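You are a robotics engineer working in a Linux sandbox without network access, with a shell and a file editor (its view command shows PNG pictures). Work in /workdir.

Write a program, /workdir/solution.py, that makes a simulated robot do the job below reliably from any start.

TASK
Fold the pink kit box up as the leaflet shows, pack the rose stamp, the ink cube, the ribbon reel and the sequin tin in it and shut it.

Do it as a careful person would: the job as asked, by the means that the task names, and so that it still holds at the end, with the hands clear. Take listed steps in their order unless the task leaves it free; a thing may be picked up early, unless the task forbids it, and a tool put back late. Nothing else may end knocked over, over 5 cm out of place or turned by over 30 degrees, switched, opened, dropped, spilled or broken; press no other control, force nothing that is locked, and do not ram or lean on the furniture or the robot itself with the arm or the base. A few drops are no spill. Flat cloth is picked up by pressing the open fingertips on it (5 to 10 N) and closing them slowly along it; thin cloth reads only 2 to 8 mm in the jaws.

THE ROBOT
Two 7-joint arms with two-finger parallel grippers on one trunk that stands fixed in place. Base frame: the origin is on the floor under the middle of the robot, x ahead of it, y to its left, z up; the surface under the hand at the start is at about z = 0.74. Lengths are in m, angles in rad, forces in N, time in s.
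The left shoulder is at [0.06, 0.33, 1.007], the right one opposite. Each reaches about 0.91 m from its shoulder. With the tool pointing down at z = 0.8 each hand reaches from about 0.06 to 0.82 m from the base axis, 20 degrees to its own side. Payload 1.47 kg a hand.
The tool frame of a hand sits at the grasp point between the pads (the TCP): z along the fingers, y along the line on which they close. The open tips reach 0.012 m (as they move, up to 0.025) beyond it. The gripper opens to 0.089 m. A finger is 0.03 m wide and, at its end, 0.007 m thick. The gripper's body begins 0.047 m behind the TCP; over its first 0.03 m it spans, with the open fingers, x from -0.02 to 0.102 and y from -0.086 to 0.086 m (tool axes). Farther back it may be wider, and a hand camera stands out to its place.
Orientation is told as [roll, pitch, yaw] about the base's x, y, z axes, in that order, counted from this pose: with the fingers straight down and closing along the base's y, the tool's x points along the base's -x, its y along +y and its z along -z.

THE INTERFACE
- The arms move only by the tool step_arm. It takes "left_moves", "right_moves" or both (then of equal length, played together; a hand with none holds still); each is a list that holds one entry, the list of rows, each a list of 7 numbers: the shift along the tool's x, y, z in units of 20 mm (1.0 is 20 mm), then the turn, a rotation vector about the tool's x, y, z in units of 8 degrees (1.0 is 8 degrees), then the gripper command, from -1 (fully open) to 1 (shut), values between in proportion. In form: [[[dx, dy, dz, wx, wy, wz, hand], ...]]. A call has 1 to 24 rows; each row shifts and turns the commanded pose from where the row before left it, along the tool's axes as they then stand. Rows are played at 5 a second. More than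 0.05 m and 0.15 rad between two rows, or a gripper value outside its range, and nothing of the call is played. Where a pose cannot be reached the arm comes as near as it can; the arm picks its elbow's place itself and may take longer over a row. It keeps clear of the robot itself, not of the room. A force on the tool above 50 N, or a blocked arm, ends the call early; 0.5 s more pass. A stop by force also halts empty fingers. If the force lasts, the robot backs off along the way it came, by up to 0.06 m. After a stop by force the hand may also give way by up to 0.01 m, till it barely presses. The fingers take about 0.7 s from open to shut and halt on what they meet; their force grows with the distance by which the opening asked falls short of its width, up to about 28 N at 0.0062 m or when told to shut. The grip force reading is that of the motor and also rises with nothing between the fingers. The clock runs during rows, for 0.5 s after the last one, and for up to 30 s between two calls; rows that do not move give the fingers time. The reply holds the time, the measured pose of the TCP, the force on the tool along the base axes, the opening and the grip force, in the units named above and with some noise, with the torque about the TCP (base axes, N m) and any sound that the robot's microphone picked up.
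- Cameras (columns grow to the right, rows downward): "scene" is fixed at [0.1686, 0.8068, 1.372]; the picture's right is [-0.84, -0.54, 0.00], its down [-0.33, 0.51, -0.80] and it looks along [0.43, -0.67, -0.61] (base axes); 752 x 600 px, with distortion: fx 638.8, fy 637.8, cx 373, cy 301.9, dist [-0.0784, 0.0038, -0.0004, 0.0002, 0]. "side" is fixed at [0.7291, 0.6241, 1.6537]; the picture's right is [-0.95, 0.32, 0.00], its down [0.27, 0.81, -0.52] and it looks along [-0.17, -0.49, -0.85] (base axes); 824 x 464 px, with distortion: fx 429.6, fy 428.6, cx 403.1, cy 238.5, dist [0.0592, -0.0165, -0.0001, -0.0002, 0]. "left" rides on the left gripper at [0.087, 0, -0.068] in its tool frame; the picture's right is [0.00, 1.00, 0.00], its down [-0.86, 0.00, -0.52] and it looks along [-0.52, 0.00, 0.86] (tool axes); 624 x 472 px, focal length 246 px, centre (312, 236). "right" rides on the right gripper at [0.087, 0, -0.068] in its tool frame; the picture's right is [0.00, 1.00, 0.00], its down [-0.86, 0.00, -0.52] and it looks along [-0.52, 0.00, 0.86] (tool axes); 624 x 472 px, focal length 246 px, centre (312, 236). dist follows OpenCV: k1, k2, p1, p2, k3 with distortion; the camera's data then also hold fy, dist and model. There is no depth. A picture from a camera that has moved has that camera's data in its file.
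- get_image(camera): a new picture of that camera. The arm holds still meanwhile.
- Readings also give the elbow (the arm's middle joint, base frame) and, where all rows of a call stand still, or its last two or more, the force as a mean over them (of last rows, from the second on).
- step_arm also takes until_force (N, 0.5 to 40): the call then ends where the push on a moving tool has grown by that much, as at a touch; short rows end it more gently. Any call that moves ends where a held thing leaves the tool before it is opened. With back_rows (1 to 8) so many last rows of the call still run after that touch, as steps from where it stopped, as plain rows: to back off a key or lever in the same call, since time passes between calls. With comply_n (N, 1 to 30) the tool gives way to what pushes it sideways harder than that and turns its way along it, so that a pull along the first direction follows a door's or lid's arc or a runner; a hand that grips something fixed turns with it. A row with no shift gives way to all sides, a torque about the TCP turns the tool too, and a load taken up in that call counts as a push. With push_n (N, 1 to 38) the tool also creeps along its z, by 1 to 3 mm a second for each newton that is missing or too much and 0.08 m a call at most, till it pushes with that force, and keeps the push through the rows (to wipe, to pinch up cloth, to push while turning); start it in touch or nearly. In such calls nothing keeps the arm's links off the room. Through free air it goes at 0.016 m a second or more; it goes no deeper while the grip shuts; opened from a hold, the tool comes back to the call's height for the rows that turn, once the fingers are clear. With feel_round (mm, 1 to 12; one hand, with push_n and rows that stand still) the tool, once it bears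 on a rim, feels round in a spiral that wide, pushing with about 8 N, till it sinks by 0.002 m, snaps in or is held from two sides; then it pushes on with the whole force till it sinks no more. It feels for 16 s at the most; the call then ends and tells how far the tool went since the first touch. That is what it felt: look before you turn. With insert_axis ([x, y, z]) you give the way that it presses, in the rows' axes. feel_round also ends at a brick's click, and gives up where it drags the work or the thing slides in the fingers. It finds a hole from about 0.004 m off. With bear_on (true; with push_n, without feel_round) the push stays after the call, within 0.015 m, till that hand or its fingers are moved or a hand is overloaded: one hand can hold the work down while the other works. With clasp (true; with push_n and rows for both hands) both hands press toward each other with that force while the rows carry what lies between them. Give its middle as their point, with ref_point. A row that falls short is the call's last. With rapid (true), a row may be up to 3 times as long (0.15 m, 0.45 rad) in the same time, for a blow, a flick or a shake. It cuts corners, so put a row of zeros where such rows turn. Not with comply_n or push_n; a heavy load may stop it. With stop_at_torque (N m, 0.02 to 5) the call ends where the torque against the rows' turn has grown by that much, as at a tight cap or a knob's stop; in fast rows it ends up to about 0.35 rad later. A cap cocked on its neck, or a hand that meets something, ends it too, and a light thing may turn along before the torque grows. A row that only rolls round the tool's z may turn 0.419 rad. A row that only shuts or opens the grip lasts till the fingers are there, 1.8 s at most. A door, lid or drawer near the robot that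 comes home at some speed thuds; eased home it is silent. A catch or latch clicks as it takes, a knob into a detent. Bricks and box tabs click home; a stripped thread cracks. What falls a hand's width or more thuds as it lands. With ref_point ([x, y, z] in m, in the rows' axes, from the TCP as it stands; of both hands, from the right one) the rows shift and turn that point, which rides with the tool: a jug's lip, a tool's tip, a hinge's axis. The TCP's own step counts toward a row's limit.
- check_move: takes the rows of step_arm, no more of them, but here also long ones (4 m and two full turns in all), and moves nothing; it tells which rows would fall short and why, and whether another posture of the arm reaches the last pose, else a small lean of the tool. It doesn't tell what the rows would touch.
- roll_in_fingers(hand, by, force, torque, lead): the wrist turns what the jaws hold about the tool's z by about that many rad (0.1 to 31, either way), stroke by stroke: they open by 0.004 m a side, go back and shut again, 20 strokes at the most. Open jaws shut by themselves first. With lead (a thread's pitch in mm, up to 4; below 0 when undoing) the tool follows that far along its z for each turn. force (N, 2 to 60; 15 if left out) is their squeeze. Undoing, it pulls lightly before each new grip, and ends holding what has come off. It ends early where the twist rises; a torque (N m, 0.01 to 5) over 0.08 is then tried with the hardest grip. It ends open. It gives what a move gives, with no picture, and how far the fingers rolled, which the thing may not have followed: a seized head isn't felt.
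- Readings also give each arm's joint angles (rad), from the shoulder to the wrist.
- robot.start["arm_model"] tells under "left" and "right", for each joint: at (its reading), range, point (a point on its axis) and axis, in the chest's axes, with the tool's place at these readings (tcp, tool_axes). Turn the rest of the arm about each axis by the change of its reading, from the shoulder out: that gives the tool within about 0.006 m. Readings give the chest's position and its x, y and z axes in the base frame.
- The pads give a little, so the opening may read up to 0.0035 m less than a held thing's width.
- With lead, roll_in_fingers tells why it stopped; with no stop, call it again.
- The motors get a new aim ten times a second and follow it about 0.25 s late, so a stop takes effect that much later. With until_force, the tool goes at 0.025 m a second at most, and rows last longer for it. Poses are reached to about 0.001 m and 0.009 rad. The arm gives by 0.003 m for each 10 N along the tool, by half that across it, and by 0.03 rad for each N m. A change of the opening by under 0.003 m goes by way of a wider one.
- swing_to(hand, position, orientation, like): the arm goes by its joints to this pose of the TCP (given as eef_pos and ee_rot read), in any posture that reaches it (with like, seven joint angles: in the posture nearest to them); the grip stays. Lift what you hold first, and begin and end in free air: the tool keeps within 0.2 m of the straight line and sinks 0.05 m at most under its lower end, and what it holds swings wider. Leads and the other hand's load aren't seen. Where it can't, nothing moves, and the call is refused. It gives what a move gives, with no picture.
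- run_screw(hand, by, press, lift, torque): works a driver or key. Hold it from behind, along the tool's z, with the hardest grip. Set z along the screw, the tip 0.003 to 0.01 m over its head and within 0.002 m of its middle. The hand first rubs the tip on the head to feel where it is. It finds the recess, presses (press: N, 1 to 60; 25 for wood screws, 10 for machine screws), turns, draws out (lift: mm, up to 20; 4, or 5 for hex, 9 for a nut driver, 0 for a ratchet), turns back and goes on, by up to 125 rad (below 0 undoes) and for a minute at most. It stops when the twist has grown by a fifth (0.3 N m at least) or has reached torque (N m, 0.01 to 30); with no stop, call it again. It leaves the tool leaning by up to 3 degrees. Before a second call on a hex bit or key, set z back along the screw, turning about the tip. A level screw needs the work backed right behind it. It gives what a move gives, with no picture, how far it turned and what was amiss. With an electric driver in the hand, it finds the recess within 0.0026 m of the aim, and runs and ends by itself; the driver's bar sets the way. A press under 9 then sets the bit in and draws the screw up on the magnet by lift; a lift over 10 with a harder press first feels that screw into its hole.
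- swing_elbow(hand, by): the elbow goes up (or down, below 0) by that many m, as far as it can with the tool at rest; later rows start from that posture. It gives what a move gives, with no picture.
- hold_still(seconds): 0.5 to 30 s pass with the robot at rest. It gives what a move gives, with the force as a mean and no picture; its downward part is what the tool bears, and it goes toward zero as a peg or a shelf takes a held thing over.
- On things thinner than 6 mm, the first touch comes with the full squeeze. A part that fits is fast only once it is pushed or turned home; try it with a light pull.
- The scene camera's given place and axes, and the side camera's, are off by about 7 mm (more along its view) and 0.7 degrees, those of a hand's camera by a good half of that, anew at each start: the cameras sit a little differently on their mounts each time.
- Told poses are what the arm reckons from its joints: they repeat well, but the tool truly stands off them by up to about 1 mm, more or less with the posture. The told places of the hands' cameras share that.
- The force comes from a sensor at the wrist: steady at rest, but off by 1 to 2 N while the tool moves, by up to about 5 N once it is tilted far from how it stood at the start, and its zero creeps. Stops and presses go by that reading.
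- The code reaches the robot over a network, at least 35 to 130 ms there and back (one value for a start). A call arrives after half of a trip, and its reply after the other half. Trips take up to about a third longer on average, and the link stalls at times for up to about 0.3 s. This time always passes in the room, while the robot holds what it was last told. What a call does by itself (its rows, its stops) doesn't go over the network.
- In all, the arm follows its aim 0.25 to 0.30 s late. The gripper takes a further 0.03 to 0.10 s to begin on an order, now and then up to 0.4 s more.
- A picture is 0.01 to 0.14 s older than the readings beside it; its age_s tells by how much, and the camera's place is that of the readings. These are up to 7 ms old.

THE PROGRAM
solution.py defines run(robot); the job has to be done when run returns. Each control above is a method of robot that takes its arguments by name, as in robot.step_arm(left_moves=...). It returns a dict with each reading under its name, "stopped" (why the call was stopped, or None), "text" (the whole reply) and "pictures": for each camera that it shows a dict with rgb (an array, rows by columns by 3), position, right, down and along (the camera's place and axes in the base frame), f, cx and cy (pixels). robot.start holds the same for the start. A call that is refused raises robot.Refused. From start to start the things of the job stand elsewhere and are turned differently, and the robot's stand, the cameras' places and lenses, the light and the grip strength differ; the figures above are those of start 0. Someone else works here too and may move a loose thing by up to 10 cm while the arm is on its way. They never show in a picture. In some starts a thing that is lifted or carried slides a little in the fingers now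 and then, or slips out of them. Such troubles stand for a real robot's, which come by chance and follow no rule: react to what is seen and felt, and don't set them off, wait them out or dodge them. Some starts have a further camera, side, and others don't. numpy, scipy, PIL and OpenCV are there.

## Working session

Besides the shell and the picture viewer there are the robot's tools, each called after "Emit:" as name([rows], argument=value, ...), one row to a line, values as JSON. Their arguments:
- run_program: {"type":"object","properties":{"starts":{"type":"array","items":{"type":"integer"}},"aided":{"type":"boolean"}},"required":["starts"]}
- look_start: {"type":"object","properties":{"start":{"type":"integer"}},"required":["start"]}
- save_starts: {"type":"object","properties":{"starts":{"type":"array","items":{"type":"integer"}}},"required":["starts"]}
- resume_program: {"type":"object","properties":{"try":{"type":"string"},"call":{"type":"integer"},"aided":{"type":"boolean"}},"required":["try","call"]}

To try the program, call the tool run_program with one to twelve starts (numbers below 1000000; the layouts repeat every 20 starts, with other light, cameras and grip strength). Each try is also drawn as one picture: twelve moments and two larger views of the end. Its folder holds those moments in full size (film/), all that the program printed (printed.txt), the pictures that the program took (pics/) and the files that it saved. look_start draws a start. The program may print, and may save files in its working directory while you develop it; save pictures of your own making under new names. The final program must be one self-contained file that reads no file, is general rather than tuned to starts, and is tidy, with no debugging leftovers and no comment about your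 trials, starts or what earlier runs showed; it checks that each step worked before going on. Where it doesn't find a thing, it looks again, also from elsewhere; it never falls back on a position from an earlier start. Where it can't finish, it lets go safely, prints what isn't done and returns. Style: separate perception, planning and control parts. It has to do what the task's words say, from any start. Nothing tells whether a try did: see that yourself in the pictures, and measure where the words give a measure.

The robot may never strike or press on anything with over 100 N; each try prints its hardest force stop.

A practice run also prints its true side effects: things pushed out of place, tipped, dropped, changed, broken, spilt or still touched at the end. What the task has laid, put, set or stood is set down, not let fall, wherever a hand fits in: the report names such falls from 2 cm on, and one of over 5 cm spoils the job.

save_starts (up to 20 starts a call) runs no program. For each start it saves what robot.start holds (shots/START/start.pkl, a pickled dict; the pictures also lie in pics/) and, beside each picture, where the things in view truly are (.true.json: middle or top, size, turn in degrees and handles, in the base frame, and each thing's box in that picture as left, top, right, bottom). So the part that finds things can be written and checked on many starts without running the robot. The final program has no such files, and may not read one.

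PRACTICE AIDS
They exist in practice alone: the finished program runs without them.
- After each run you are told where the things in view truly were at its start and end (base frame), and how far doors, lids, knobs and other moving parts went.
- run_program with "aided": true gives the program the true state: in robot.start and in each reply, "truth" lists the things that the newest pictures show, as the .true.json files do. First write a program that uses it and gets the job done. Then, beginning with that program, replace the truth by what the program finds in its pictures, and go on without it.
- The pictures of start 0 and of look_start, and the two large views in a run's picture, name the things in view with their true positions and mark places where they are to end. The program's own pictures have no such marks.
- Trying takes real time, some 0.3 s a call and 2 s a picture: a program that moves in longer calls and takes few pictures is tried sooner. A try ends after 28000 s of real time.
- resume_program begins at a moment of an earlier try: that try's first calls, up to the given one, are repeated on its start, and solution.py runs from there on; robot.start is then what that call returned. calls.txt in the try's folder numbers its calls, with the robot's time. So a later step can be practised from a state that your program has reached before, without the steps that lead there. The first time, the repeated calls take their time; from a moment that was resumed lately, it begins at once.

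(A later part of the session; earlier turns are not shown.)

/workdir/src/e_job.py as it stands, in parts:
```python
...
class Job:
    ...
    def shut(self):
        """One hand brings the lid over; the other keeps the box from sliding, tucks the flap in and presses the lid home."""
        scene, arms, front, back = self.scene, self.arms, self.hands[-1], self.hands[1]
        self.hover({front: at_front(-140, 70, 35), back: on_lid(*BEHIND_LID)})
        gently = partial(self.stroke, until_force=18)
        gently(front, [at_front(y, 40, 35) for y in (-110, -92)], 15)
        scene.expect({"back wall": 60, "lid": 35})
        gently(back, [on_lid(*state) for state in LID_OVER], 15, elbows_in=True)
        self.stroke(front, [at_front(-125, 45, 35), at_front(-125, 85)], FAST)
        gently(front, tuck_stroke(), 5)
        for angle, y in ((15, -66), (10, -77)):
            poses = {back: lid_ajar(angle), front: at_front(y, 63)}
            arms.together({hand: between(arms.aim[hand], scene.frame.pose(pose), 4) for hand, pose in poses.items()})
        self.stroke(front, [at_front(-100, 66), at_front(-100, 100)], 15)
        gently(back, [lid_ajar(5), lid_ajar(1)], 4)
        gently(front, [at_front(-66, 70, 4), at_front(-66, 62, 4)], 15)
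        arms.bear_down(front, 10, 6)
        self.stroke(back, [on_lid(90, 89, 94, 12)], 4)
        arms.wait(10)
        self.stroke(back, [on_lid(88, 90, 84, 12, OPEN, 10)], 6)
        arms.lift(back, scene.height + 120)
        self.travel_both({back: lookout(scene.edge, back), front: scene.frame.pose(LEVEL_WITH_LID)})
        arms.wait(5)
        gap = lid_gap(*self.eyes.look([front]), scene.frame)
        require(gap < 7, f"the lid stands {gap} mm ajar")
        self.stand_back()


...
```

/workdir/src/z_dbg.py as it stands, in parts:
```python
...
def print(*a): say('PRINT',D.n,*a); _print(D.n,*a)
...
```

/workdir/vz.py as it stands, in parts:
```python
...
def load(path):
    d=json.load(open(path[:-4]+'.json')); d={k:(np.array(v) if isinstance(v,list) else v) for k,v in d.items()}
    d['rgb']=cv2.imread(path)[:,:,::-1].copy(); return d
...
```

```bash
cd /workdir && cat src/c3_plan.py
```

```text
# =============================================================================
# Planning: ways through the room, grasps and places (base frame)
# =============================================================================

def roll_of(hand, pose):
    """How far the wrist has turned the camera from the arm's own heading."""
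    return wrap(heading(pose.axes[:, 0]) - heading(pose.tcp - shoulder(hand)))


def reachable(hand, pose):
    return abs(roll_of(hand, pose)) < 145 and min(spare_reach(hand, shifted(pose, z * Z)) for z in (0, 80)) > 8


def clearance(pose, points):
    """About how far the hand is from the nearest of the points, up to 30 mm."""
    local = (points - pose.tcp) @ pose.axes
    local = local[np.abs(local[:, :2]).max(axis=1) < 150, None]
    low, high = hand_boxes(pose.gap).swapaxes(0, 1)
    return np.maximum(low - local, local - high).max(axis=-1).min(initial=30)


def lift_needed(pose, points, margin, load=()):
    """How far the hand and its load must rise to be above all the points by the margin."""
    local = (points[np.abs(points - pose.tcp)[:, :2].max(axis=1) < 170] - pose.tcp) @ pose.axes
    low, high = np.array([*hand_boxes(pose.gap), *load]).swapaxes(0, 1)
    enter, leave = crossing(local[:, None], -Z @ pose.axes, low - margin, high + margin)
    return leave[enter < leave].max(initial=0)


def elbow_shifted(model, joints, by):
    """About the joint angles that shift the elbow by so many mm along y and leave the tool where it is."""
    axes, shift, screws = np.eye(3), 0 * Z, []
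    for angle, axis, point in zip(np.degrees(joints - model["at"]), model["axis"], 1000 * np.array(model["point"])):
        screws.append((axes @ axis, axes @ point + shift))
        axes, shift = axes @ turn(axis, angle), shift + axes @ (point - turn(axis, angle) @ point)
    ways, points = np.swapaxes(screws, 0, 1)
    idle = np.linalg.svd(np.hstack([ways, np.cross(points, ways)]).T)[2][-1]
    speed = idle[:3] @ np.cross(ways[:3], points[3] - points[:3]) @ Y
    return joints + idle * np.clip(by / speed, -0.8, 0.8)


def elbow_up(hand, pose):
    """About the joint angles that reach an upright pose with the elbow on top."""
    side, wrist = SIDES[hand], pose.tcp - 250 * pose.axes[:, 2] - shoulder(hand)
    inward = -side * heading(wrist)
    roll = wrap(inward + side * heading(pose.axes[:, 0]))
    stretch = (np.linalg.norm(wrist[:2]) - 400) / 200
    return vec(np.radians(inward), 0.1 + 0.6 * stretch, 0, 2.1 - 0.8 * stretch, 0, 1.0, np.radians(roll))


def lookout(edge, hand, y=320, z=230, camera=90):
    """A pose over the hand's own half of the table."""
    side = SIDES[hand]
    return edge.pose(tip_pose([100, side * y, z], hand_axes(turn(Z, side * camera) @ X), OPEN))


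def wrist_turn(hand, start, end):
    """Poses, a row apart, that turn the hand from one attitude to another the way round that its wrist allows."""
    middle = between(start, end, 2)[0]
    rolls = [roll_of(hand, start), roll_of(hand, end)]
    if np.ptp(rolls) > 150:
        middle = middle._replace(axes=hand_axes(turn(Z, heading(middle.tcp - shoulder(hand)) + np.mean(rolls)) @ X))
    return subdivide(start, [middle, end], np.inf)


def plan_route(scene, hand, start, end, cruise, held=None):
    """Poses from straight over start to straight over end. A held thing goes round what is high, so as to stay low."""
    points, load = (scene.obstacles(but=held.name), [held.load]) if held else (scene.obstacles(), [])
    turning = wrist_turn(hand, start, end)

    def route(vias, turn_first):
        corners = np.array([start.tcp, *map(scene.frame.to_base, vias), end.tcp]) * (X + Y)
        lengths = np.r_[0, np.cumsum(np.linalg.norm(np.diff(corners, axis=0), axis=1))]
        more = int(lengths[-1] / 22)
        poses = [start] + (turning + [end] * more if turn_first else [start] * more + turning)
        heights = np.linspace(tip_of(start)[2], tip_of(end)[2], len(poses)).clip(scene.height + cruise)
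        places = np.transpose([np.interp(np.linspace(0, lengths[-1], len(poses)), lengths, c) for c in corners.T])
        poses = [pose._replace(tcp=place + (z + pose.tcp[2] - tip_of(pose)[2]) * Z) for pose, place, z in zip(poses, places, heights)]
        lifts = ndimage.maximum_filter1d([lift_needed(pose, points, 13, load) for pose in poses], 3)
        return [shifted(pose, lift * Z) for pose, lift in zip(poses, lifts)]

    def crowding(path):
        return sum(max(0, 10 - clearance(pose, scene.table.tall)) + 20 * max(0, 6 - spare_reach(hand, pose)) for pose in path)

    def cost(path):
        return crowding(path) + sum(1 + bool(held) * (tip_of(pose)[2] - scene.height) ** 2 / 1000 for pose in path)

    straight = route([], True)
    if not held and not crowding(straight):
        return straight
    (ax, ay, _), (bx, by, _) = scene.frame.to_local([start.tcp, end.tcp])
    ways = [[], [(ax, by, 0)], [(bx, ay, 0)]] + [[(x, ay, 0), (x, y, 0)] for x in (150, 175) for y in (by, 110)]
    return min((route(vias, first) for vias in ways for first in (True, False)), key=cost)


class Grasp:
    """A way to hold a thing: the hand's pose, with the pads on it, while it stands at a spot."""

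    SLACK = 22.0

    def __init__(self, name, hand, pose, spot):
        self.name, self.hand, self.pose, self.spot, self.width = name, hand, pose, spot, pose.gap
        body = body_of(name, spot)
        local = (np.vstack([body, body - KINDS[name].size * Z / 2]) - pose.tcp) @ pose.axes
        self.load = local.min(axis=0), local.max(axis=0)

    def at(self, spot, gap):
        """The hand's pose while the thing stands at another spot."""
        spin = turn(Z, spot.yaw - self.spot.yaw)
        return Pose(spot.place + spin @ (self.pose.tcp - self.spot.place), spin @ self.pose.axes, gap)

    def spot_under(self, pose):
        """About where the thing comes to stand if it is lowered from this pose of the hand."""
        spun = heading(pose.axes[:, 0]) - heading(self.pose.axes[:, 0])
        return Spot(tip_of(pose) * (X + Y) + self.spot.place * Z, self.spot.yaw + spun)


def plan_grasp(scene, name):
    """The grasp within reach that is most upright and has room for the hand."""
    kind, spot = KINDS[name], scene.things[name]
    hand = "left" if spot.place[1] > 0 else "right"
    points = np.vstack([scene.obstacles(but=name), scene.table.tall])
    options = []
    for angle, tilt in product(range(0, 360, 90 if kind.symmetry else 15), range(-40, 41, 5)):
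        axes = turn(Z, spot.yaw + angle) @ hand_axes(X, tilt)
        pose = tip_pose(spot.place + (5 + FINGER_HALF_WIDTH * abs(sin(tilt))) * Z, axes, kind.size[0 if angle % 180 else 1])
        if reachable(hand, pose):
            room = clearance(pose._replace(gap=pose.gap + Grasp.SLACK), points)
            options.append((abs(tilt) + 0.04 * abs(heading(axes[:, 0])) + 0.5 * pose.gap + 3 * max(0, 14 - room), room, pose))
    if not options or (best := min(options, key=lambda option: option[0]))[1] < -3:
        raise Trouble(f"the hand cannot get at the {name}")
    return Grasp(name, hand, best[2], spot)


def plan_slot(scene, grasp, within):
    """The free spot in the box, within so many mm of the thing's own corner, where the hand can set it down; or None."""
    kind, frame, points = KINDS[grasp.name], scene.frame, scene.obstacles(but=grasp.name)
    square = frame.yaw + (0 if kind.symmetry else grasp.spot.yaw - heading(grasp.pose.axes[:, 0]))
    places = grid((-48, -48), (49, 49), 3.0, CARD).reshape(-1, 3)
    distances = np.linalg.norm(places[:, :2] - kind.corner, axis=1)
    options = []
    for yaw in square + np.arange(0, 360, 360 / (kind.symmetry or 4)):
        pose = grasp.at(Spot(frame.to_base([*kind.corner, CARD]), yaw), grasp.width)
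        if reachable(grasp.hand, pose):
            toward_other_arm = max(0, SIDES[grasp.hand] * pose.axes[1, 2])
            awkward = 0.06 * abs(roll_of(grasp.hand, pose)) + 30 * toward_other_arm
            options += [(distance + awkward, Spot(frame.to_base(place), yaw))
                        for place, distance in zip(places, distances) if distance < within]
    for margin, (_, spot) in product((5, 2), sorted(options, key=lambda option: option[0])):
        if scene.fits_inside(grasp.name, spot, 4) and not lift_needed(grasp.at(spot, grasp.width), points, margin, [grasp.load]):
            return spot
    return None


def plan_aside(scene, grasp, zone):
    """The nearest roomy spot on the table, off the zone, that an upright hand reaches."""
    points = np.vstack([scene.obstacles(but=grasp.name), scene.table.tall])
    places = scene.table.roomy
    places = places[(distance_in_plan(places, zone) > 35 + KINDS[grasp.name].size[0] * 0.7) & (distance_in_plan(places, points) > 60)]
    for place, spin in product(places[np.argsort(np.linalg.norm(places - grasp.spot.place, axis=1))], (0, 60, -60)):
        spot = Spot(place, grasp.spot.yaw + spin)
        pose, upright = grasp.at(spot, OPEN), Pose(place + 15 * X, hand_axes(X), OPEN)
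        if reachable(grasp.hand, pose) and reachable(grasp.hand, upright) and clearance(pose, points) > 10:
            return spot
    raise Trouble(f"there is no free place for the {grasp.name}")


# =============================================================================
# Planning: bringing the blank to the table's edge, where its near panels overhang
# =============================================================================

FROM_EDGE = 95.0
WORK_ZONE = np.array([(-136, -200), (-40, -255), (40, -255), (180, -165), (180, 165), (130, 300), (65, 360), (-136, 360)], float)


def shove_frames(frame, goal, count):
    """The blank's frames on its way to the goal, as it turns about its middle."""
    middle, frames = 80 * Y, []
    for t in np.linspace(0, 1, count):
        step = Frame(0 * Z, frame.yaw + t * (goal.yaw - frame.yaw), frame.lid_side)
        step.origin = (1 - t) * frame.to_base(middle) + t * goal.to_base(middle) - step.to_base(middle)
        frames.append(step)
    return frames


def room_needed(frame, goal):
    """Points on the table that the blank passes over or the hands need for folding it."""
    flat = Shape({})
    swept = [step.to_base(flat.surface(15)) for step in shove_frames(frame, goal, 10)]
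    return np.vstack([*swept, goal.to_base(flat.place("floor", fill(WORK_ZONE, 12)))])


def in_the_way(scene, zone):
    return [name for name, spot in scene.things.items() if distance_in_plan(body_of(name, spot), zone).min() < 22]


def plan_work_place(scene):
    """The place at the table's edge, between the arms, that is nearest and has the fewest things in the way."""
    edge, frame = scene.edge, scene.frame
    goals = [Frame(edge.to_base([FROM_EDGE, -y * frame.lid_side, 0]), edge.yaw, frame.lid_side) for y in range(10, 81, 10)]
    return min(goals, key=lambda goal: (len(in_the_way(scene, room_needed(frame, goal))), np.linalg.norm(goal.origin - frame.origin)))


def plan_shove(scene, hands, goal):
    """For each hand the path of its shut fingers, in that notch of the blank's end which takes the push."""
    frames = shove_frames(scene.frame, goal, 20)
    points = grid((-110, -160), (111, 321), 43.5, 0.0).reshape(-1, 3)
    sliding = unit((frames[10].to_base(points) - frames[9].to_base(points)) @ frames[10].axes)
    (across, along, _), moment = sliding.mean(axis=0), np.cross(points, sliding).mean(axis=0)[2]

    def weaker_push(sides):
        pushes = np.linalg.solve([[1, 1], [155, -300]], [across, moment - along * 85 * sides[0 if along > 0 else 1]])
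        return min(-pushes * sides)

    def in_notch(end, side, lean, off=0.0):
        axes = hand_axes(end * Y, -lean)
        face = -side * FINGER_END * axes[:, 1] * np.sign(axes[0, 1])
        face[2] = -abs(face[2])
        return tip_pose([(80.5 + off) * side, (313 if end > 0 else -160) + off * end, 0.6], axes, 0, face)

    def strain(end, side, lean):
        pose = frames[0].pose(in_notch(end, side, lean, 7))
        short = max(0, 12 - spare_reach(hands[end], shifted(pose, 60 * Z)))
        return lean + 20 * short + max(0, 5 - clearance(pose, scene.table.tall))

    paths = {}
    for end, side in zip((-1, 1), max(product((1, -1), repeat=2), key=weaker_push)):
        pose = partial(in_notch, end, side, min(range(0, 41, 4), key=partial(strain, end, side)))
        paths[hands[end]] = ([frames[0].pose(pose(off)) for off in (7, 3)] + [step.pose(pose()) for step in frames]
                             + [goal.pose(pose(off)) for off in (0, 0, 7)])
    return paths


# =============================================================================
# Planning: the strokes that fold the card (box frame)
#
# An end is -1 for the hand at the front wall and 1 for the hand at the lid.
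# Card springs back by nearly half, so each crease is bent well past its angle.
# =============================================================================

Hold = namedtuple("Hold", "x y gap lean force")
Station = namedtuple("Station", "end hold x y camera")  # the working hand, the other's hold, and where to look from
Fold = namedtuple("Fold", "station catch_at push_at bend seconds enough")

FOLDS = {
    "far side": Fold(Station(-1, Hold(-25, 65, OPEN, 18, 32), 50, -110, -Y), -10, -62, 158, 20, 80),
    "near side": Fold(Station(-1, Hold(10, 65, 55, 18, 30), -50, -110, -Y), None, -62, 154, 20, 80),
    "far wing": Fold(Station(1, Hold(-25, 162, OPEN, 22, 32), 45, 320, Y), 232, 276, 158, 15, 87),
    "near wing": Fold(Station(1, Hold(5, 162, 50, 22, 30), -45, 320, Y), None, 276, 158, 15, 87),
    "flap": Fold(Station(1, Hold(0, 175, 60, 25, 32), 0, 340, X), 0, 0, 114, 0, 42),
}
BACK_EARS = Station(1, Hold(0, -150, OPEN, 10, 25), 0, 90, Y)
FRONT_EARS = Station(-1, Hold(0, 55, 60, 22, 32), 0, -110, -Y)
FRONT = FRONT_EARS._replace(y=-150, camera=X)
BACK = Station(1, Hold(0, -56, 50, 20, 20), 0, 340, X)


def hold_pose(station, height):
    hold, end = station.hold, -station.end
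    axes = hand_axes(end * Y, 0, end * hold.lean)
    return tip_pose([hold.x, hold.y, height], axes, hold.gap, 13 * axes[:, 0])


def look_pose(station, height=110):
    return tip_pose([station.x, station.y, height], hand_axes(station.camera), OPEN)


class Stroke:
    """Poses that lay the lower edge of one open finger's pad against a panel as it turns about its crease."""

    def __init__(self, name, along, camera):
        panel = PANELS[name]
        self.out = panel.out
        self.crease = panel.hinge * (X + Y) + along * np.abs(np.cross(panel.out, Z))
        self.length = ((panel.outline - panel.hinge[:2]) @ panel.out[:2]).max()
        self.axes = hand_axes(camera, *(4 * panel.out[:2]))

    def at(self, angle, beyond, lift=0.0, gap=OPEN):
        pad = self.axes[:, 1] * np.sign(self.axes[:, 1] @ self.out) * gap / 2
        point = self.crease + (self.length + beyond) * (self.out * cos(angle) + Z * sin(angle)) + lift * Z
        return tip_pose(point, self.axes, gap, pad)

    def prise(self, level):
        """Press the pad on the flat panel's cut edge and take it up by friction, so far that it stays off the table."""
        return [shifted(self.at(a, 0, level - (a == 0)), -11 * (self.out * cos(a - 15) + 0.4 * Z * max(0, sin(a - 15))))
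                for a in (0, 0, 10, 20, 30, 38)]

    def let_down(self):
        return [self.at(a, 12) for a in (24, 18, 11, 5)]

    def scoop(self, level):
        """Slide the fingertip under the edge and start it upward."""
        return [self.at(0, 6, level), self.at(0, -9, level)] + [self.at(a, -9, min(level, 0) * (1 - a / 45)) for a in (10, 20, 30)]

    def behind(self, angle, beyond):
        """Behind the rising panel, the jaws narrowing to keep off the hand that holds."""
        return self.at(angle, beyond, gap=np.interp(angle, [45, 100], [OPEN, 45]))

    def push_over(self, start, bend):
        return [self.behind(a, -9) for a in np.linspace(start, bend, 12)]

    def let_back(self, bend):
        return [self.behind(bend - back, beyond) for back, beyond in ((20, -9), (40, -2), (56, 12))]


def ear_stroke(end, side):
    """The poses before, for and after pushing an ear in; the other finger backs its side wall."""
    out, inward = end * Y, -side * X

    def at(angle, radius=46):
        gap = radius * sin(max(angle, 90)) + np.interp(angle, [-55, 30, 120, 158], [-36, 14, 14, 3])
        point = vec(84 * side, 101 * end, 10) + radius * (out * cos(angle) + inward * sin(angle))
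        return tip_pose(point - inward * gap / 2, hand_axes(out), gap)

    return shifted(at(-55), -6 * inward), [at(a) for a in np.linspace(-40, 158, 15)], [at(a) for a in (135, 110, 85, 60)]


def rising(end, angle):
    """The way along a panel that has turned up by this angle at one end of the floor."""
    return vec(0, end * cos(angle), sin(angle))


def behind_front(wall, slope, out=26, gap=45):
    """The outer pad's lower edge behind the inner wall, which stands at this slope on the front wall at its angle."""
    axes = hand_axes(X, 0, -np.clip(90 - slope, 0, 30))
    point = PANELS["front wall"].hinge + 58 * rising(-1, wall) + out * rising(-1, slope) + CARD / 2 * rising(-1, slope - 90)
    return tip_pose(point, axes, gap, axes[:, 1] * gap / 2)


FRONT_UP = [(0, 45, 38, 60), (15, 50, 30), (40, 68), (65, 88), (92, 112)]
FRONT_BACK = [(65, 80), (42, 58), (42, 58, 75)]


def rolling(wall, top, inner, lean, lag, out, off=3.5):
    """One finger behind the front wall and the other's tip on the inner wall, for these three crease angles."""
    axes, slope = hand_axes(X, 0, -lean), wall + top + inner
    point = 51 * rising(-1, wall) + 7 * rising(-1, wall + top) + out * rising(-1, slope) + off * rising(-1, slope - 90)
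    closing, normal = -axes[:, 1], rising(-1, wall - lag + 90)
    gap = np.clip((point @ normal + 2.5) / (closing @ normal) - FINGER_END / 2, 0, OPEN)
    return tip_pose(PANELS["front wall"].hinge + point, axes, gap, closing * (gap + FINGER_END) / 2)


# While the wall presses the ears down, the fingertip slides toward the crease: pushed inward, the wall would clamp the sides.
ROLL = [rolling(*state) for state in [
    (38, 0, 7, 45, 0, 70, 30), (38, 0, 7, 45, 0, 28, 14), (70, 6, 14, 45, 3, 28), (92, 14, 16, 45, 5, 30), (90, 40, 18, 45, 5, 32),
    (88, 62, 18, 45, 4, 30), (86, 82, 18, 45, 2, 26), (86, 98, 20, 40, 0, 22), (90, 100, 30, 30, -2, 24), (90, 97, 45, 15, -3, 30),
    (90, 97, 52, 0, -3, 36)]]
ROLL_AGAIN = [shifted(ROLL[5], -65 * Y), *ROLL[5:]]  # for a wall that has sprung back or still stands


def sweeping(slant, out):
    """The outer pad on the wall's top edge and the inner fingertip low on the inner wall, which hangs at this slant."""
    axes = hand_axes(X, 0, 12)
    closing, point = -axes[:, 1], 10 * Y + out * rising(1, slant - 90)
    gap = point @ closing
    return tip_pose(vec(0, -90.5, 52.5) + point, axes, gap, closing * gap / 2)


SLANTS = (-8, -12, -16)
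ASTRIDE_FRONT = sweeping(16, 38)._replace(gap=48)
OVER_FRONT = tip_pose([0, -84, 64], hand_axes(X), 0)


def on_flap(wall, flap, gap=0, out=20):
    """The jaws round the lid's flap, for this angle of the back wall; the flap straightens as the wall rises."""
    slope = wall + np.interp(wall, [0, 90], [flap, 22])
    point = PANELS["back wall"].hinge + 219.3 * rising(1, wall) + out * rising(1, slope)
    return tip_pose(point, turn(X, slope - 90) @ hand_axes(X, -20), gap)


def on_lid(wall, lid, out, lean, gap=OPEN, off=0):
    """One fingertip on the lid's outside; with the jaws open, the other is behind the back wall."""
    axes, slope = hand_axes(X, 0, lean), wall + lid
    point = PANELS["back wall"].hinge + 51 * rising(1, wall) + out * rising(1, slope) + (CARD / 2 + off) * rising(1, slope - 90)
    return tip_pose(point, axes, gap, axes[:, 1] * (gap + FINGER_END) / 2)


def lid_ajar(angle):
    return on_lid(88, 92 - angle, 91, angle + 9.5)


BEHIND_LID = (37, 0, 215, 20, 0, 45)
LID_OVER = [(37, 0, 170, 35, 0, 40), (37, 0, 152, 35, 0, 10), (55, 3, 150, 38, 0, 3), (75, 12, 140, 42, 0), (88, 18, 125, 45, 40),
            (89, 35, 100, 38), (89, 48, 86, 34), (89, 60, 86, 31), (88, 70, 86, 29.5), (88, 70, 91, 29.5)]


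def at_front(y, z, lean=10):
    """The shut fingers of the front hand, with the edge that faces the box at this place."""
    axes = hand_axes(-Y, 0, -lean)
    return tip_pose([0, y, z], axes, 0, -FINGER_HALF_WIDTH * axes[:, 0])


LEVEL_WITH_LID = at_front(-170, 40, 35)._replace(gap=OPEN)


def tuck_stroke():
    """Turn the flap of the lid, which stands ajar, down and in over the front wall."""
    return [at_front(-64 - 43 * cos(a), 110 - 43 * sin(a) - np.interp(a, [20, 90], [13, 4])) for a in (20, 35, 50, 65, 78, 90)]
```

```bash
cd /workdir && sed -n 1,52p runs/065_start111/log.txt; ls runs/065_start111/pics | sed -n 30,70p
```

```text
STEP 0 find the box and the things call 0 t 0
 4 SWING left 6.9,343.1,1300.0 off -0.6,-0.1,-0.1
 5 SWING right 2.0,-346.0,1298.9 off 0.3,0.1,-0.1
 6 SWING left -8.9,290.8,1294.0 off -0.2,0.0,0.4
 7 SWING right -14.0,-293.0,1293.0 off -0.3,-0.2,0.2
 23 SWING right -9.0,-268.1,1289.8 off -0.2,0.1,0.1
 25 SWING left -6.9,263.0,1288.9 off 0.1,0.1,0.3
FIT 65 512.9,-179.8,4.0 q0.62 err 0.9,0.2,0.0 
FIT 68 513.1,-182.0,3.8 q0.98 err 1.1,-2.0,-0.2 
SPOT 68 rose stamp 442.0,-436.0 err -2.0,-2.0 -1
SPOT 68 ink cube 375.5,199.5 err 0.5,0.5 -1
SPOT 68 ribbon reel 725.5,-358.0 err 3.5,-2.0 0
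SPOT 68 sequin tin 491.5,354.5 err 0.5,0.5 0
STEP 1 bring the blank to the table's edge call 68 t 77
 69 travel_both/travel r -116.9,-39.7,170.5 g88.8/0 F0.0,0.4,0.3 b512,-180,4 
 70 travel_both/travel l -87.2,418.9,169.9 g88.8/0 F0.2,-0.2,0.2  
FIT 72 512.8,-182.3,3.8 q0.98 err 0.8,-2.3,-0.2 
SPOT 72 rose stamp no
SPOT 72 ink cube 376.5,202.0 err 1.5,3.0 -1
SPOT 72 ribbon reel no
SPOT 72 sequin tin no
 73 travel_both/travel r -122.7,-129.9,229.8 g88.8/0 F-0.2,0.0,0.1  
 74 travel_both/travel l -110.9,392.4,53.2 g56.1/0 F0.2,0.2,0.5  
 75 travel_both/travel l -110.8,392.3,53.2 g56.1/0 F0.1,0.4,0.4  
SPOT 76 ink cube 379.5,200.0 err 4.5,1.0 -1
 77 place_blank/move_thing l -108.0,390.3,35.8 g56.1/0 F-0.1,-0.1,0.5  
 78 place_blank/move_thing l -107.7,390.5,8.2 g56.1/0 F0.4,-0.1,0.5  
 79 move_thing/grip l -107.9,390.6,5.2 g34.0/26 F0.3,-0.0,1.3  
 80 move_thing/carry l -98.1,534.1,24.1 g34.0/26 F-0.1,-0.4,0.6  
 81 set_down/touch l -97.4,534.2,17.4 g34.0/26 F-0.1,0.0,0.3  
 82 set_down/touch l -98.2,534.5,5.4 g34.0/26 F0.1,-0.0,0.3  
 83 set_down/grip l -98.2,534.6,6.2 g42.0/0 F0.1,-0.2,0.6  
 84 move_thing/lift l -98.1,534.7,85.4 g42.0/0 F-0.1,0.2,0.3  
SPOT 85 ink cube 380.0,347.0 err 3.0,2.0 0
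 86 travel_both/travel r -116.8,-40.2,169.9 g88.8/0 F-0.2,-0.2,0.3  
 87 travel_both/travel l -98.1,534.7,85.2 g42.0/0 F-0.3,0.1,0.5  
 88 travel_both/travel l -88.7,446.2,148.5 g86.3/0 F-0.2,-0.3,0.6  
 89 travel_both/travel l -86.3,419.3,168.8 g86.3/0 F0.1,0.1,0.4  
FIT 91 513.0,-182.5,3.8 q0.99 err 1.0,-2.5,-0.2 
SPOT 91 rose stamp no
SPOT 91 ink cube 377.5,345.5 err 0.5,0.5 -1
SPOT 91 ribbon reel no
SPOT 91 sequin tin no
 92 travel_both/travel r 94.0,-166.7,45.1 g0.0/19 F-0.1,0.1,0.5  
 93 travel_both/travel r 93.8,-166.6,45.2 g0.0/19 F-0.1,0.1,0.2  
 94 travel_both/travel l 94.0,320.3,45.4 g0.0/21 F0.2,-0.0,0.8  
FIT 96 512.9,-181.9,3.7 q0.70 err 0.9,-1.9,-0.3 
 97 place_blank/shove l 94.1,319.9,5.2 g0.0/21 F0.3,-0.4,0.9 r 94.2,-167.4,5.5 g0.0/19 F-0.1,0.3,0.5  
 98 shove/touch r 94.1,-167.0,-0.4 g0.0/19 F-0.7,0.1,1.2  
 99 shove/touch l 94.3,319.6,-0.3 g0.0/22 F-0.1,0.1,0.8  
 100 place_blank/shove l 93.6,320.5,-0.2 g0.0/22 F0.1,0.3,0.5 r 94.2,-167.0,-0.3 g0.0/19 F-0.4,0.1,0.9  
 101 place_blank/shove l 0.8,422.3,-0.1 g0.0/21 F-1.8,-1.7,3.8 r -29.5,-63.0,0.1 g0.0/19 F-0.3,0.0,0.3 b390,-81,1 
054_right.png
066_left.json
066_left.png
067_right.json
067_right.png
075_left.json
075_left.png
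076_right.json
076_right.png
084_left.json
084_left.png
085_right.json
085_right.png
091_left.json
091_left.png
101_left.json
101_left.png
107_left.json
107_left.png
108_right.json
108_right.png
113_left.json
113_left.png
114_right.json
114_right.png
124_left.json
124_left.png
125_right.json
125_right.png
129_left.json
129_left.png
130_right.json
130_right.png
140_left.json
140_left.png
141_right.json
141_right.png
145_left.json
145_left.png
146_right.json
146_right.png
```

```bash
cd /workdir && grep -n -A6 "def is_at" src/*.py; for d in runs/06[35]_*; do echo "$d $(grep -c 'shove/touch' $d/log.txt) $(sed -n '/^STEP 1 /,/^STEP 2 /p' $d/log.txt | grep -A4 'place_blank/shove' | grep FIT | cut -d' ' -f3 | tr '\n' ' ')"; done; cat > v/goal.py <<'E'
import pickle,sys,glob
for d in sorted(glob.glob('/workdir/runs/06[35]_*')):
    try: log,m=pickle.load(open(d+'/log.pkl','rb'))
    except Exception as e: print(d,e); continue
    if 2 in m: print(d[-12:],m[2]['goal'][0].round(1),round(m[2]['goal'][1],1),m[2]['frame'][0].round(1),round(m[2]['frame'][1],1))
E
./py v/goal.py
```

```text
src/b_model.py:1:def is_at(frame, goal):
src/b_model.py-2-    ends = np.array([-60 * Y, 280 * Y])
src/b_model.py-3-    return (np.abs(goal.to_local(frame.to_base(ends)) - ends) < (8, 12, 1)).all()
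src/b_model.py-4-
src/b_model.py-5-
src/b_model.py-6-def hand_boxes(gap):
src/b_model.py-7-    """The hand as boxes (low and high corner, tool axes): fingers, knuckles, body and, last, the camera."""
runs/063_start100 2 
runs/063_start102 2 389.0,-82.6,0.8 
runs/063_start105 2 391.0,-81.7,0.4 
runs/063_start106 2 438.9,-81.8,0.8 
runs/063_start107 2 543.2,-81.3,0.6 
runs/063_start111 4 390.7,-83.5,1.1 391.8,-81.3,1.0 
runs/063_start112 2 540.6,-82.3,0.5 
runs/063_start115 2 
runs/063_start116 2 440.6,-61.3,0.6 
runs/063_start118 2 540.9,-11.5,0.7 
runs/063_start119 2 438.5,-81.5,0.7 
runs/065_start102 2 388.8,-82.1,0.9 
runs/065_start105 2 392.1,-81.7,0.6 
runs/065_start107 2 542.6,-81.1,0.6 
runs/065_start111 4 390.6,-83.1,1.0 392.6,-79.8,1.1 
runs/065_start112 2 539.7,-81.8,0.5 
runs/065_start119 2 438.7,-81.6,0.7 
runs/065_start123 2 
runs/065_start129 2 
runs/065_start130 2 
runs/065_start133 2 439.8,-80.2,0.1 
063_start100 [492.  -10.  740.6] -0.0 [490.3 -12.2 740.6] 0.5
063_start102 [392.  -80.  739.9] 0.0 [389.  -82.6 739.9] 0.8
063_start105 [394.  -80.  739.9] -0.0 [391.  -81.7 739.9] 0.4
063_start106 [442.  -80.  739.7] -0.0 [438.9 -81.8 739.7] 0.8
063_start107 [544.  -80.  740.1] -0.0 [543.2 -81.3 740.1] 0.6
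063_start111 [394.  -80.  739.7] -0.0 [391.8 -81.3 739.7] 1.0
063_start112 [542.  -80.  739.9] -0.0 [540.6 -82.3 739.9] 0.5
063_start115 [442.  -10.  739.7] -0.0 [441.5 -10.5 739.7] 0.4
063_start116 [442.  -60.  740.1] -0.0 [440.6 -61.3 740.1] 0.6
063_start118 [544.  -10.  740.9] -0.0 [540.9 -11.5 740.9] 0.7
063_start119 [442.  -80.  739.9] -0.0 [438.5 -81.5 739.9] 0.7
065_start102 [392.  -80.  739.9] 0.0 [388.8 -82.1 739.9] 0.9
065_start105 [394.  -80.  739.9] -0.0 [392.1 -81.7 739.9] 0.6
065_start107 [544.  -80.  739.9] -0.0 [542.6 -81.1 739.9] 0.6
065_start111 [394.  -80.  739.8] 0.0 [392.6 -79.8 739.8] 1.1
065_start112 [542.  -80.  739.9] -0.0 [539.7 -81.8 739.9] 0.5
065_start119 [442. -80. 740.] -0.0 [438.7 -81.6 740. ] 0.7
065_start123 [494.  -80.  739.9] 0.0 [493.5 -81.4 739.9] 0.6
065_start129 [492.  -10.  739.4] -0.0 [491.5 -10.1 739.4] 0.1
065_start130 [494.  -80.  739.8] 0.0 [491.4 -81.9 739.8] 0.6
065_start133 [442. -80. 740.] -0.0 [439.8 -80.2 740. ] 0.1
```

```bash
cd /workdir && cp -r src v/src_ctx10 && sed -i 's/< (8, 12, 1)).all()/< (11, 12, 1)).all()/' src/b_model.py && sed -i 's/require(gap < 7, f"the lid/require(gap < 9, f"the lid/' src/e_job.py && ./py mk.py final && wc solution.py && cat > v/unused.py <<'E'
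import ast,re,collections
s=open('/workdir/solution.py').read(); t=ast.parse(s)
names=collections.Counter(re.findall(r'[A-Za-z_]\w*',s))
for n in ast.walk(t):
    if isinstance(n,(ast.FunctionDef,ast.ClassDef)) and names[n.name]<2: print('unused def',n.name)
    if isinstance(n,(ast.Import,ast.ImportFrom)):
        for a in n.names:
            if names[a.asname or a.name]<2: print('unused import',a.name)
    if isinstance(n,ast.Name) and isinstance(n.ctx,ast.Store) and names[n.id]<2: print('unused name',n.id,n.lineno)
    if isinstance(n,ast.Attribute) and isinstance(n.ctx,ast.Store) and names[n.attr]<2: print('unused attr',n.attr,n.lineno)
    if isinstance(n,ast.FunctionDef):
        used={x.id for x in ast.walk(n) if isinstance(x,ast.Name) and isinstance(x.ctx,ast.Load)}
        for a in n.args.args:
            if a.arg not in used and a.arg!='self': print('unused arg',n.name,a.arg)
        for x in ast.walk(n):
            if isinstance(x,ast.Name) and isinstance(x.ctx,ast.Store) and x.id not in used and x.id!='_': print('unused local',n.name,x.id)
print(max(map(len,s.split('\n'))))
E
./py v/unused.py; cat src/a_head.py src/b_model.py
```

```text
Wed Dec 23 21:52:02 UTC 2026
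1682 lines
 1681  9893 80921 solution.py
140
"""Fold the pink kit box, pack four things in it and shut it.

Lengths are in mm and angles in degrees, except at the robot's interface.
"""
import re
from collections import namedtuple
from contextlib import suppress
from functools import partial
from itertools import product

import cv2
import numpy as np
from scipy import ndimage, optimize, stats
from scipy.spatial import cKDTree
from scipy.spatial.transform import Rotation


class Trouble(Exception):
    """A step did not work."""


# =============================================================================
# Geometry
# =============================================================================

X, Y, Z = np.eye(3)


def vec(*values):
    return np.array(values, float)


def unit(v):
    return v / np.linalg.norm(v, axis=-1, keepdims=True)


def cos(angle):
    return np.cos(np.radians(angle))


def sin(angle):
    return np.sin(np.radians(angle))


def wrap(angle, period=360.0):
    return (angle + period / 2) % period - period / 2


def heading(v):
    return np.degrees(np.arctan2(v[1], v[0]))


def turn(axis, angle):
    return cv2.Rodrigues(np.radians(angle) * np.asarray(axis, float))[0]


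def grid(low, high, cell, z):
    """Points on a level, x down the rows and y along the columns."""
    x, y = np.meshgrid(np.arange(low[0], high[0], cell), np.arange(low[1], high[1], cell), indexing="ij")
    return np.dstack([x, y, np.full(x.shape, z)])


def distance_in_plan(points, others):
    """How far each point is from the nearest of the others, as seen from above."""
    return cKDTree(others[:, :2]).query(points[..., :2])[0]


def crossing(start, ways, low, high):
    """Where lines enter and leave a box with these corners, in lengths of their ways."""
    a, b = (low - start) / (ways + 1e-9), (high - start) / (ways + 1e-9)
    return np.minimum(a, b).max(axis=-1), np.maximum(a, b).min(axis=-1)


OPEN = 89.0
FINGER_HALF_WIDTH = 15.0
FINGER_END = 6.5

Pose = namedtuple("Pose", "tcp axes gap")


def tip_reach(gap):
    """How far the fingertips stand beyond the TCP; they ride on 55 mm links."""
    return np.sqrt(55.0 ** 2 - (gap / 2 - 9.0) ** 2) - 29.9


def hand_axes(camera, lean_x=0.0, lean_y=0.0):
    """Tool axes with the fingers down, the camera to one side and the wrist leant to +x, +y."""
    upright = np.column_stack([camera, np.cross(-Z, camera), -Z])
    return turn(Y, lean_x) @ turn(X, -lean_y) @ upright


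def tip_pose(point, axes, gap, offset=(0, 0, 0)):
    """The pose that puts the middle of the fingertips, plus offset, on point."""
    return Pose(np.asarray(point, float) - offset - axes[:, 2] * tip_reach(gap), axes, gap)


def tip_of(pose):
    return pose.tcp + pose.axes[:, 2] * tip_reach(pose.gap)


def shifted(pose, by):
    return pose._replace(tcp=pose.tcp + by)


ROW_TURN = 7.5  # degrees a row


def twist_between(a, b):
    return Rotation.from_matrix(a.axes.T @ b.axes).as_rotvec(degrees=True)


def between(a, b, count):
    """So many even steps from one pose to another."""
    twist = twist_between(a, b)
    return [Pose(a.tcp + t * (b.tcp - a.tcp), a.axes @ turn(twist, t), a.gap + t * (b.gap - a.gap))
            for t in np.arange(1, count + 1) / count]


def subdivide(start, poses, step):
    """The poses, with enough others between them for each to be one row from the last."""
    path = []
    for a, b in zip([start] + list(poses), poses):
        rows = max(np.linalg.norm(b.tcp - a.tcp) / step, np.linalg.norm(twist_between(a, b)) / ROW_TURN, 1)
        path += between(a, b, np.ceil(rows))
    return path


SIDES = {"left": 1, "right": -1}


def shoulder(hand):
    return vec(60, 330 * SIDES[hand], 1007)


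def spare_reach(hand, pose):
    """How much farther from its shoulder the wrist could be (base frame)."""
    to_flange = pose.tcp - 247 * pose.axes[:, 2] - shoulder(hand)
    along = to_flange @ pose.axes[:, 2]
    return 648 - np.hypot(along, np.sqrt(to_flange @ to_flange - along ** 2) - 76)


class Frame:
    """The box's frame: origin on the table under its floor, y to the lid, x away from the robot.

    The blank is symmetric, so with the lid on the robot's right the frame is a mirrored one.
    """

    def __init__(self, origin, yaw, lid_side):
        self.origin, self.yaw, self.lid_side = np.array(origin, float), yaw, lid_side
        self.axes = turn(Z, yaw) @ np.diag([1.0, lid_side, 1.0])

    def to_base(self, points):
        return np.asarray(points, float) @ self.axes.T + self.origin

    def to_local(self, points):
        return (np.asarray(points, float) - self.origin) @ self.axes

    def pose(self, pose):
        axes = self.axes @ pose.axes @ np.diag([1.0, self.lid_side, 1.0])
        return Pose(self.to_base(pose.tcp), axes, pose.gap)


def is_at(frame, goal):
    ends = np.array([-60 * Y, 280 * Y])
    return (np.abs(goal.to_local(frame.to_base(ends)) - ends) < (11, 12, 1)).all()


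def hand_boxes(gap):
    """The hand as boxes (low and high corner, tool axes): fingers, knuckles, body and, last, the camera."""
    pad, tip = gap / 2, tip_reach(gap)
    half = [((-15, pad, tip - 12), (15, pad + 7, tip)),
            ((-15, pad, tip - 30), (15, pad + 12, tip - 12)),
            ((-16, pad, tip - 42), (16, pad + 20, tip - 30)),
            ((-18, pad, tip - 52), (18, pad + 27, tip - 42)),
            ((-20, min(pad, 25), -80), (20, pad + 43, tip - 52))]
    other = [((lo[0], -hi[1], lo[2]), (hi[0], -lo[1], hi[2])) for lo, hi in half]
    body = [((-38, -52, -300), (38, 52, -47)), ((-58, -30, -125), (-38, 30, -80)), ((38, -25, -105), (116, 25, -55))]
    return np.array(half + other + body, float)


# =============================================================================
# The blank and the things to pack
# =============================================================================

CARD = 3.0
INSIDE_MIDDLE, INSIDE_HALF = vec(0, 1.5), 71.0  # the floor that stays free of wings and flap
ACROSS = {-1: "near", 1: "far"}
ALONG = {-1: "front", 1: "back"}

Panel = namedtuple("Panel", "parent hinge out outline")


def cut_blank():
    """Each panel as it lies flat in the box's frame, with the crease that joins it to its parent."""
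    panels = {}

    def add(name, parent, hinge, out, outline, both_halves=False):
        outline = np.array(outline, float)
        if both_halves:
            outline = np.vstack([outline, outline[::-1] * (-1, 1)])
        if cv2.contourArea(outline.astype(np.float32), oriented=True) < 0:
            outline = outline[::-1]
        panels[name] = Panel(parent, hinge + CARD / 2 * Z, out, outline)

    add("floor", None, 0 * Y, Y, [(84, -89), (84, 89)], True)
    add("front wall", "floor", -89 * Y, -Y, [(85.5, -89), (85.5, -140)], True)
    add("wall top", "front wall", -140 * Y, -Y, [(81, -140), (81, -147)], True)
    add("inner wall", "wall top", -147 * Y, -Y, [(81, -147), (79, -196)], True)
    add("back wall", "floor", 89 * Y, Y, [(84, 89), (84, 140)], True)
    add("lid", "back wall", 140 * Y, Y, [(80, 140), (80, 308)], True)
    add("flap", "lid", 308 * Y, Y, [(75, 308), (63, 351)], True)
    for x, across in ACROSS.items():
        add(f"{across} tab", "inner wall", -196 * Y, -Y, np.multiply([(30, -196), (63, -196), (62, -199), (31, -199)], (x, 1)))
        add(f"{across} side", "floor", 84 * x * X, x * X, np.multiply([(84, -86), (136, -86), (136, 86), (84, 86)], (x, 1)))
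        wing = [(80, 146), (95, 153), (106, 164), (115, 177), (122.5, 194), (122.5, 286), (80, 302)]
        add(f"{across} wing", "lid", 80 * x * X, x * X, np.multiply(wing, (x, 1)))
        for y, along in ALONG.items():
            ear = [(88, 86), (134, 86), (134, 125), (124, 145), (88, 145)]
            add(f"{across} {along} ear", f"{across} side", 86 * y * Y, y * Y, np.multiply(ear, (x, y)))
    return panels


PANELS = cut_blank()


class Shape:
    """The blank with its creases bent by the given angles."""

    def __init__(self, angles):
        self.angles = angles
        self.placing = {None: (np.eye(3), 0 * Z)}
        for name, panel in PANELS.items():
            axes, shift = self.placing[panel.parent]
            bend = turn(np.cross(panel.out, Z), angles.get(name, 0.0))
            self.placing[name] = (axes @ bend, shift + axes @ (panel.hinge - bend @ panel.hinge))

    def bent(self, angles):
        return Shape({**self.angles, **angles})

    def place(self, name, flat, depth=CARD / 2):
        axes, shift = self.placing[name]
        return flat @ axes[:, :2].T + depth * axes[:, 2] + shift

    def surface(self, spacing):
        """Points spread over all panels."""
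        return np.vstack([self.place(name, fill(panel.outline, spacing)) for name, panel in PANELS.items()])

    def first_hit(self, eye, points):
        """At what fraction of the way from the eye to each point the line of sight meets card."""
        first = np.full(len(points), np.inf)
        for name, panel in PANELS.items():
            axes, shift = self.placing[name]
            start, ways = (eye - shift) @ axes, (points - eye) @ axes
            share = (CARD * (start[2] > CARD / 2) - start[2]) / (ways[:, 2] + 1e-9)
            offsets = (start[:2] + share[:, None] * ways[:, :2])[:, None] - panel.outline
            inward = (np.roll(panel.outline, -1, axis=0) - panel.outline)[:, ::-1] * (-1, 1)
            met = (share > 0) & ((offsets * inward).sum(axis=2) >= 0).all(axis=1)
            first[met] = np.minimum(first, share)[met]
        return first

    def edges(self, names, eye, spacing):
        """Points on the rims of the panels' faces toward the eye, with the ways along and off the rim."""
        parts = []
        for name in names:
            axes, shift = self.placing[name]
            points, along = rim_of(PANELS[name].outline, spacing, 3)
            face = CARD * ((eye - shift) @ axes[:, 2] > CARD / 2)
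            parts.append([self.place(name, points, face), along @ axes[:, :2].T, (along[:, ::-1] * (1, -1)) @ axes[:, :2].T])
        return np.concatenate(parts, axis=1)


def rim_of(outline, spacing, margin):
    """Points along an outline that keep a margin from its corners, and its direction at each."""
    points, along = [], []
    for a, b in zip(outline, np.roll(outline, -1, axis=0)):
        length = np.linalg.norm(b - a)
        for distance in np.linspace(margin, length - margin, max(0, int((length - 2 * margin) // spacing) + 1)):
            points.append(a + distance * (b - a) / length)
            along.append((b - a) / length)
    return np.array(points), np.array(along)


def fill(outline, spacing):
    """Points on and within a convex outline."""
    rim = rim_of(outline, spacing, 0)[0]
    middle = rim.mean(axis=0)
    rings = np.arange(1, 0.01, -spacing / np.abs(rim - middle).max())
    return np.vstack([(middle + ring * (rim - middle))[::round(1 / ring)] for ring in rings])


# rings: the look of a thing's top from its middle outward, as outer radius, red and blue over green, and brightness (logs).
# green: the radii between which its green parts tell its turn, and their angle to its length.
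# gloss: how far glare may wash its colours out. limit: how unlike that look it may be. corner: its place in the box.
Kind = namedtuple("Kind", "size symmetry rings green gloss limit corner")
KINDS = {
    "rose stamp": Kind(vec(56, 44, 22), 2, [(10.5, 0.32, 0.07, 0), (20, 0.17, -0.28, 0.05)], (11, 18, 0), 0.0, 0.10, (33, -27)),
    "ink cube": Kind(vec(34, 34, 21), 4, [(9, -0.40, -0.24, 0), (18, -0.48, -0.29, -0.1)], (15, 24, 45), 0.5, 0.14, (-39, 36)),
    "ribbon reel": Kind(vec(50, 50, 20), 0, [(18, 0.28, 0.47, 0), (24.5, 0.04, 0.04, 0.6)], None, 0.5, 0.14, (-39, -24)),
    "sequin tin": Kind(vec(41, 41, 22), 0, [(17.5, 0.09, -0.42, 0), (20.5, 0.08, -0.14, -0.1)], None, 1.0, 0.14, (36, 33)),
}
```

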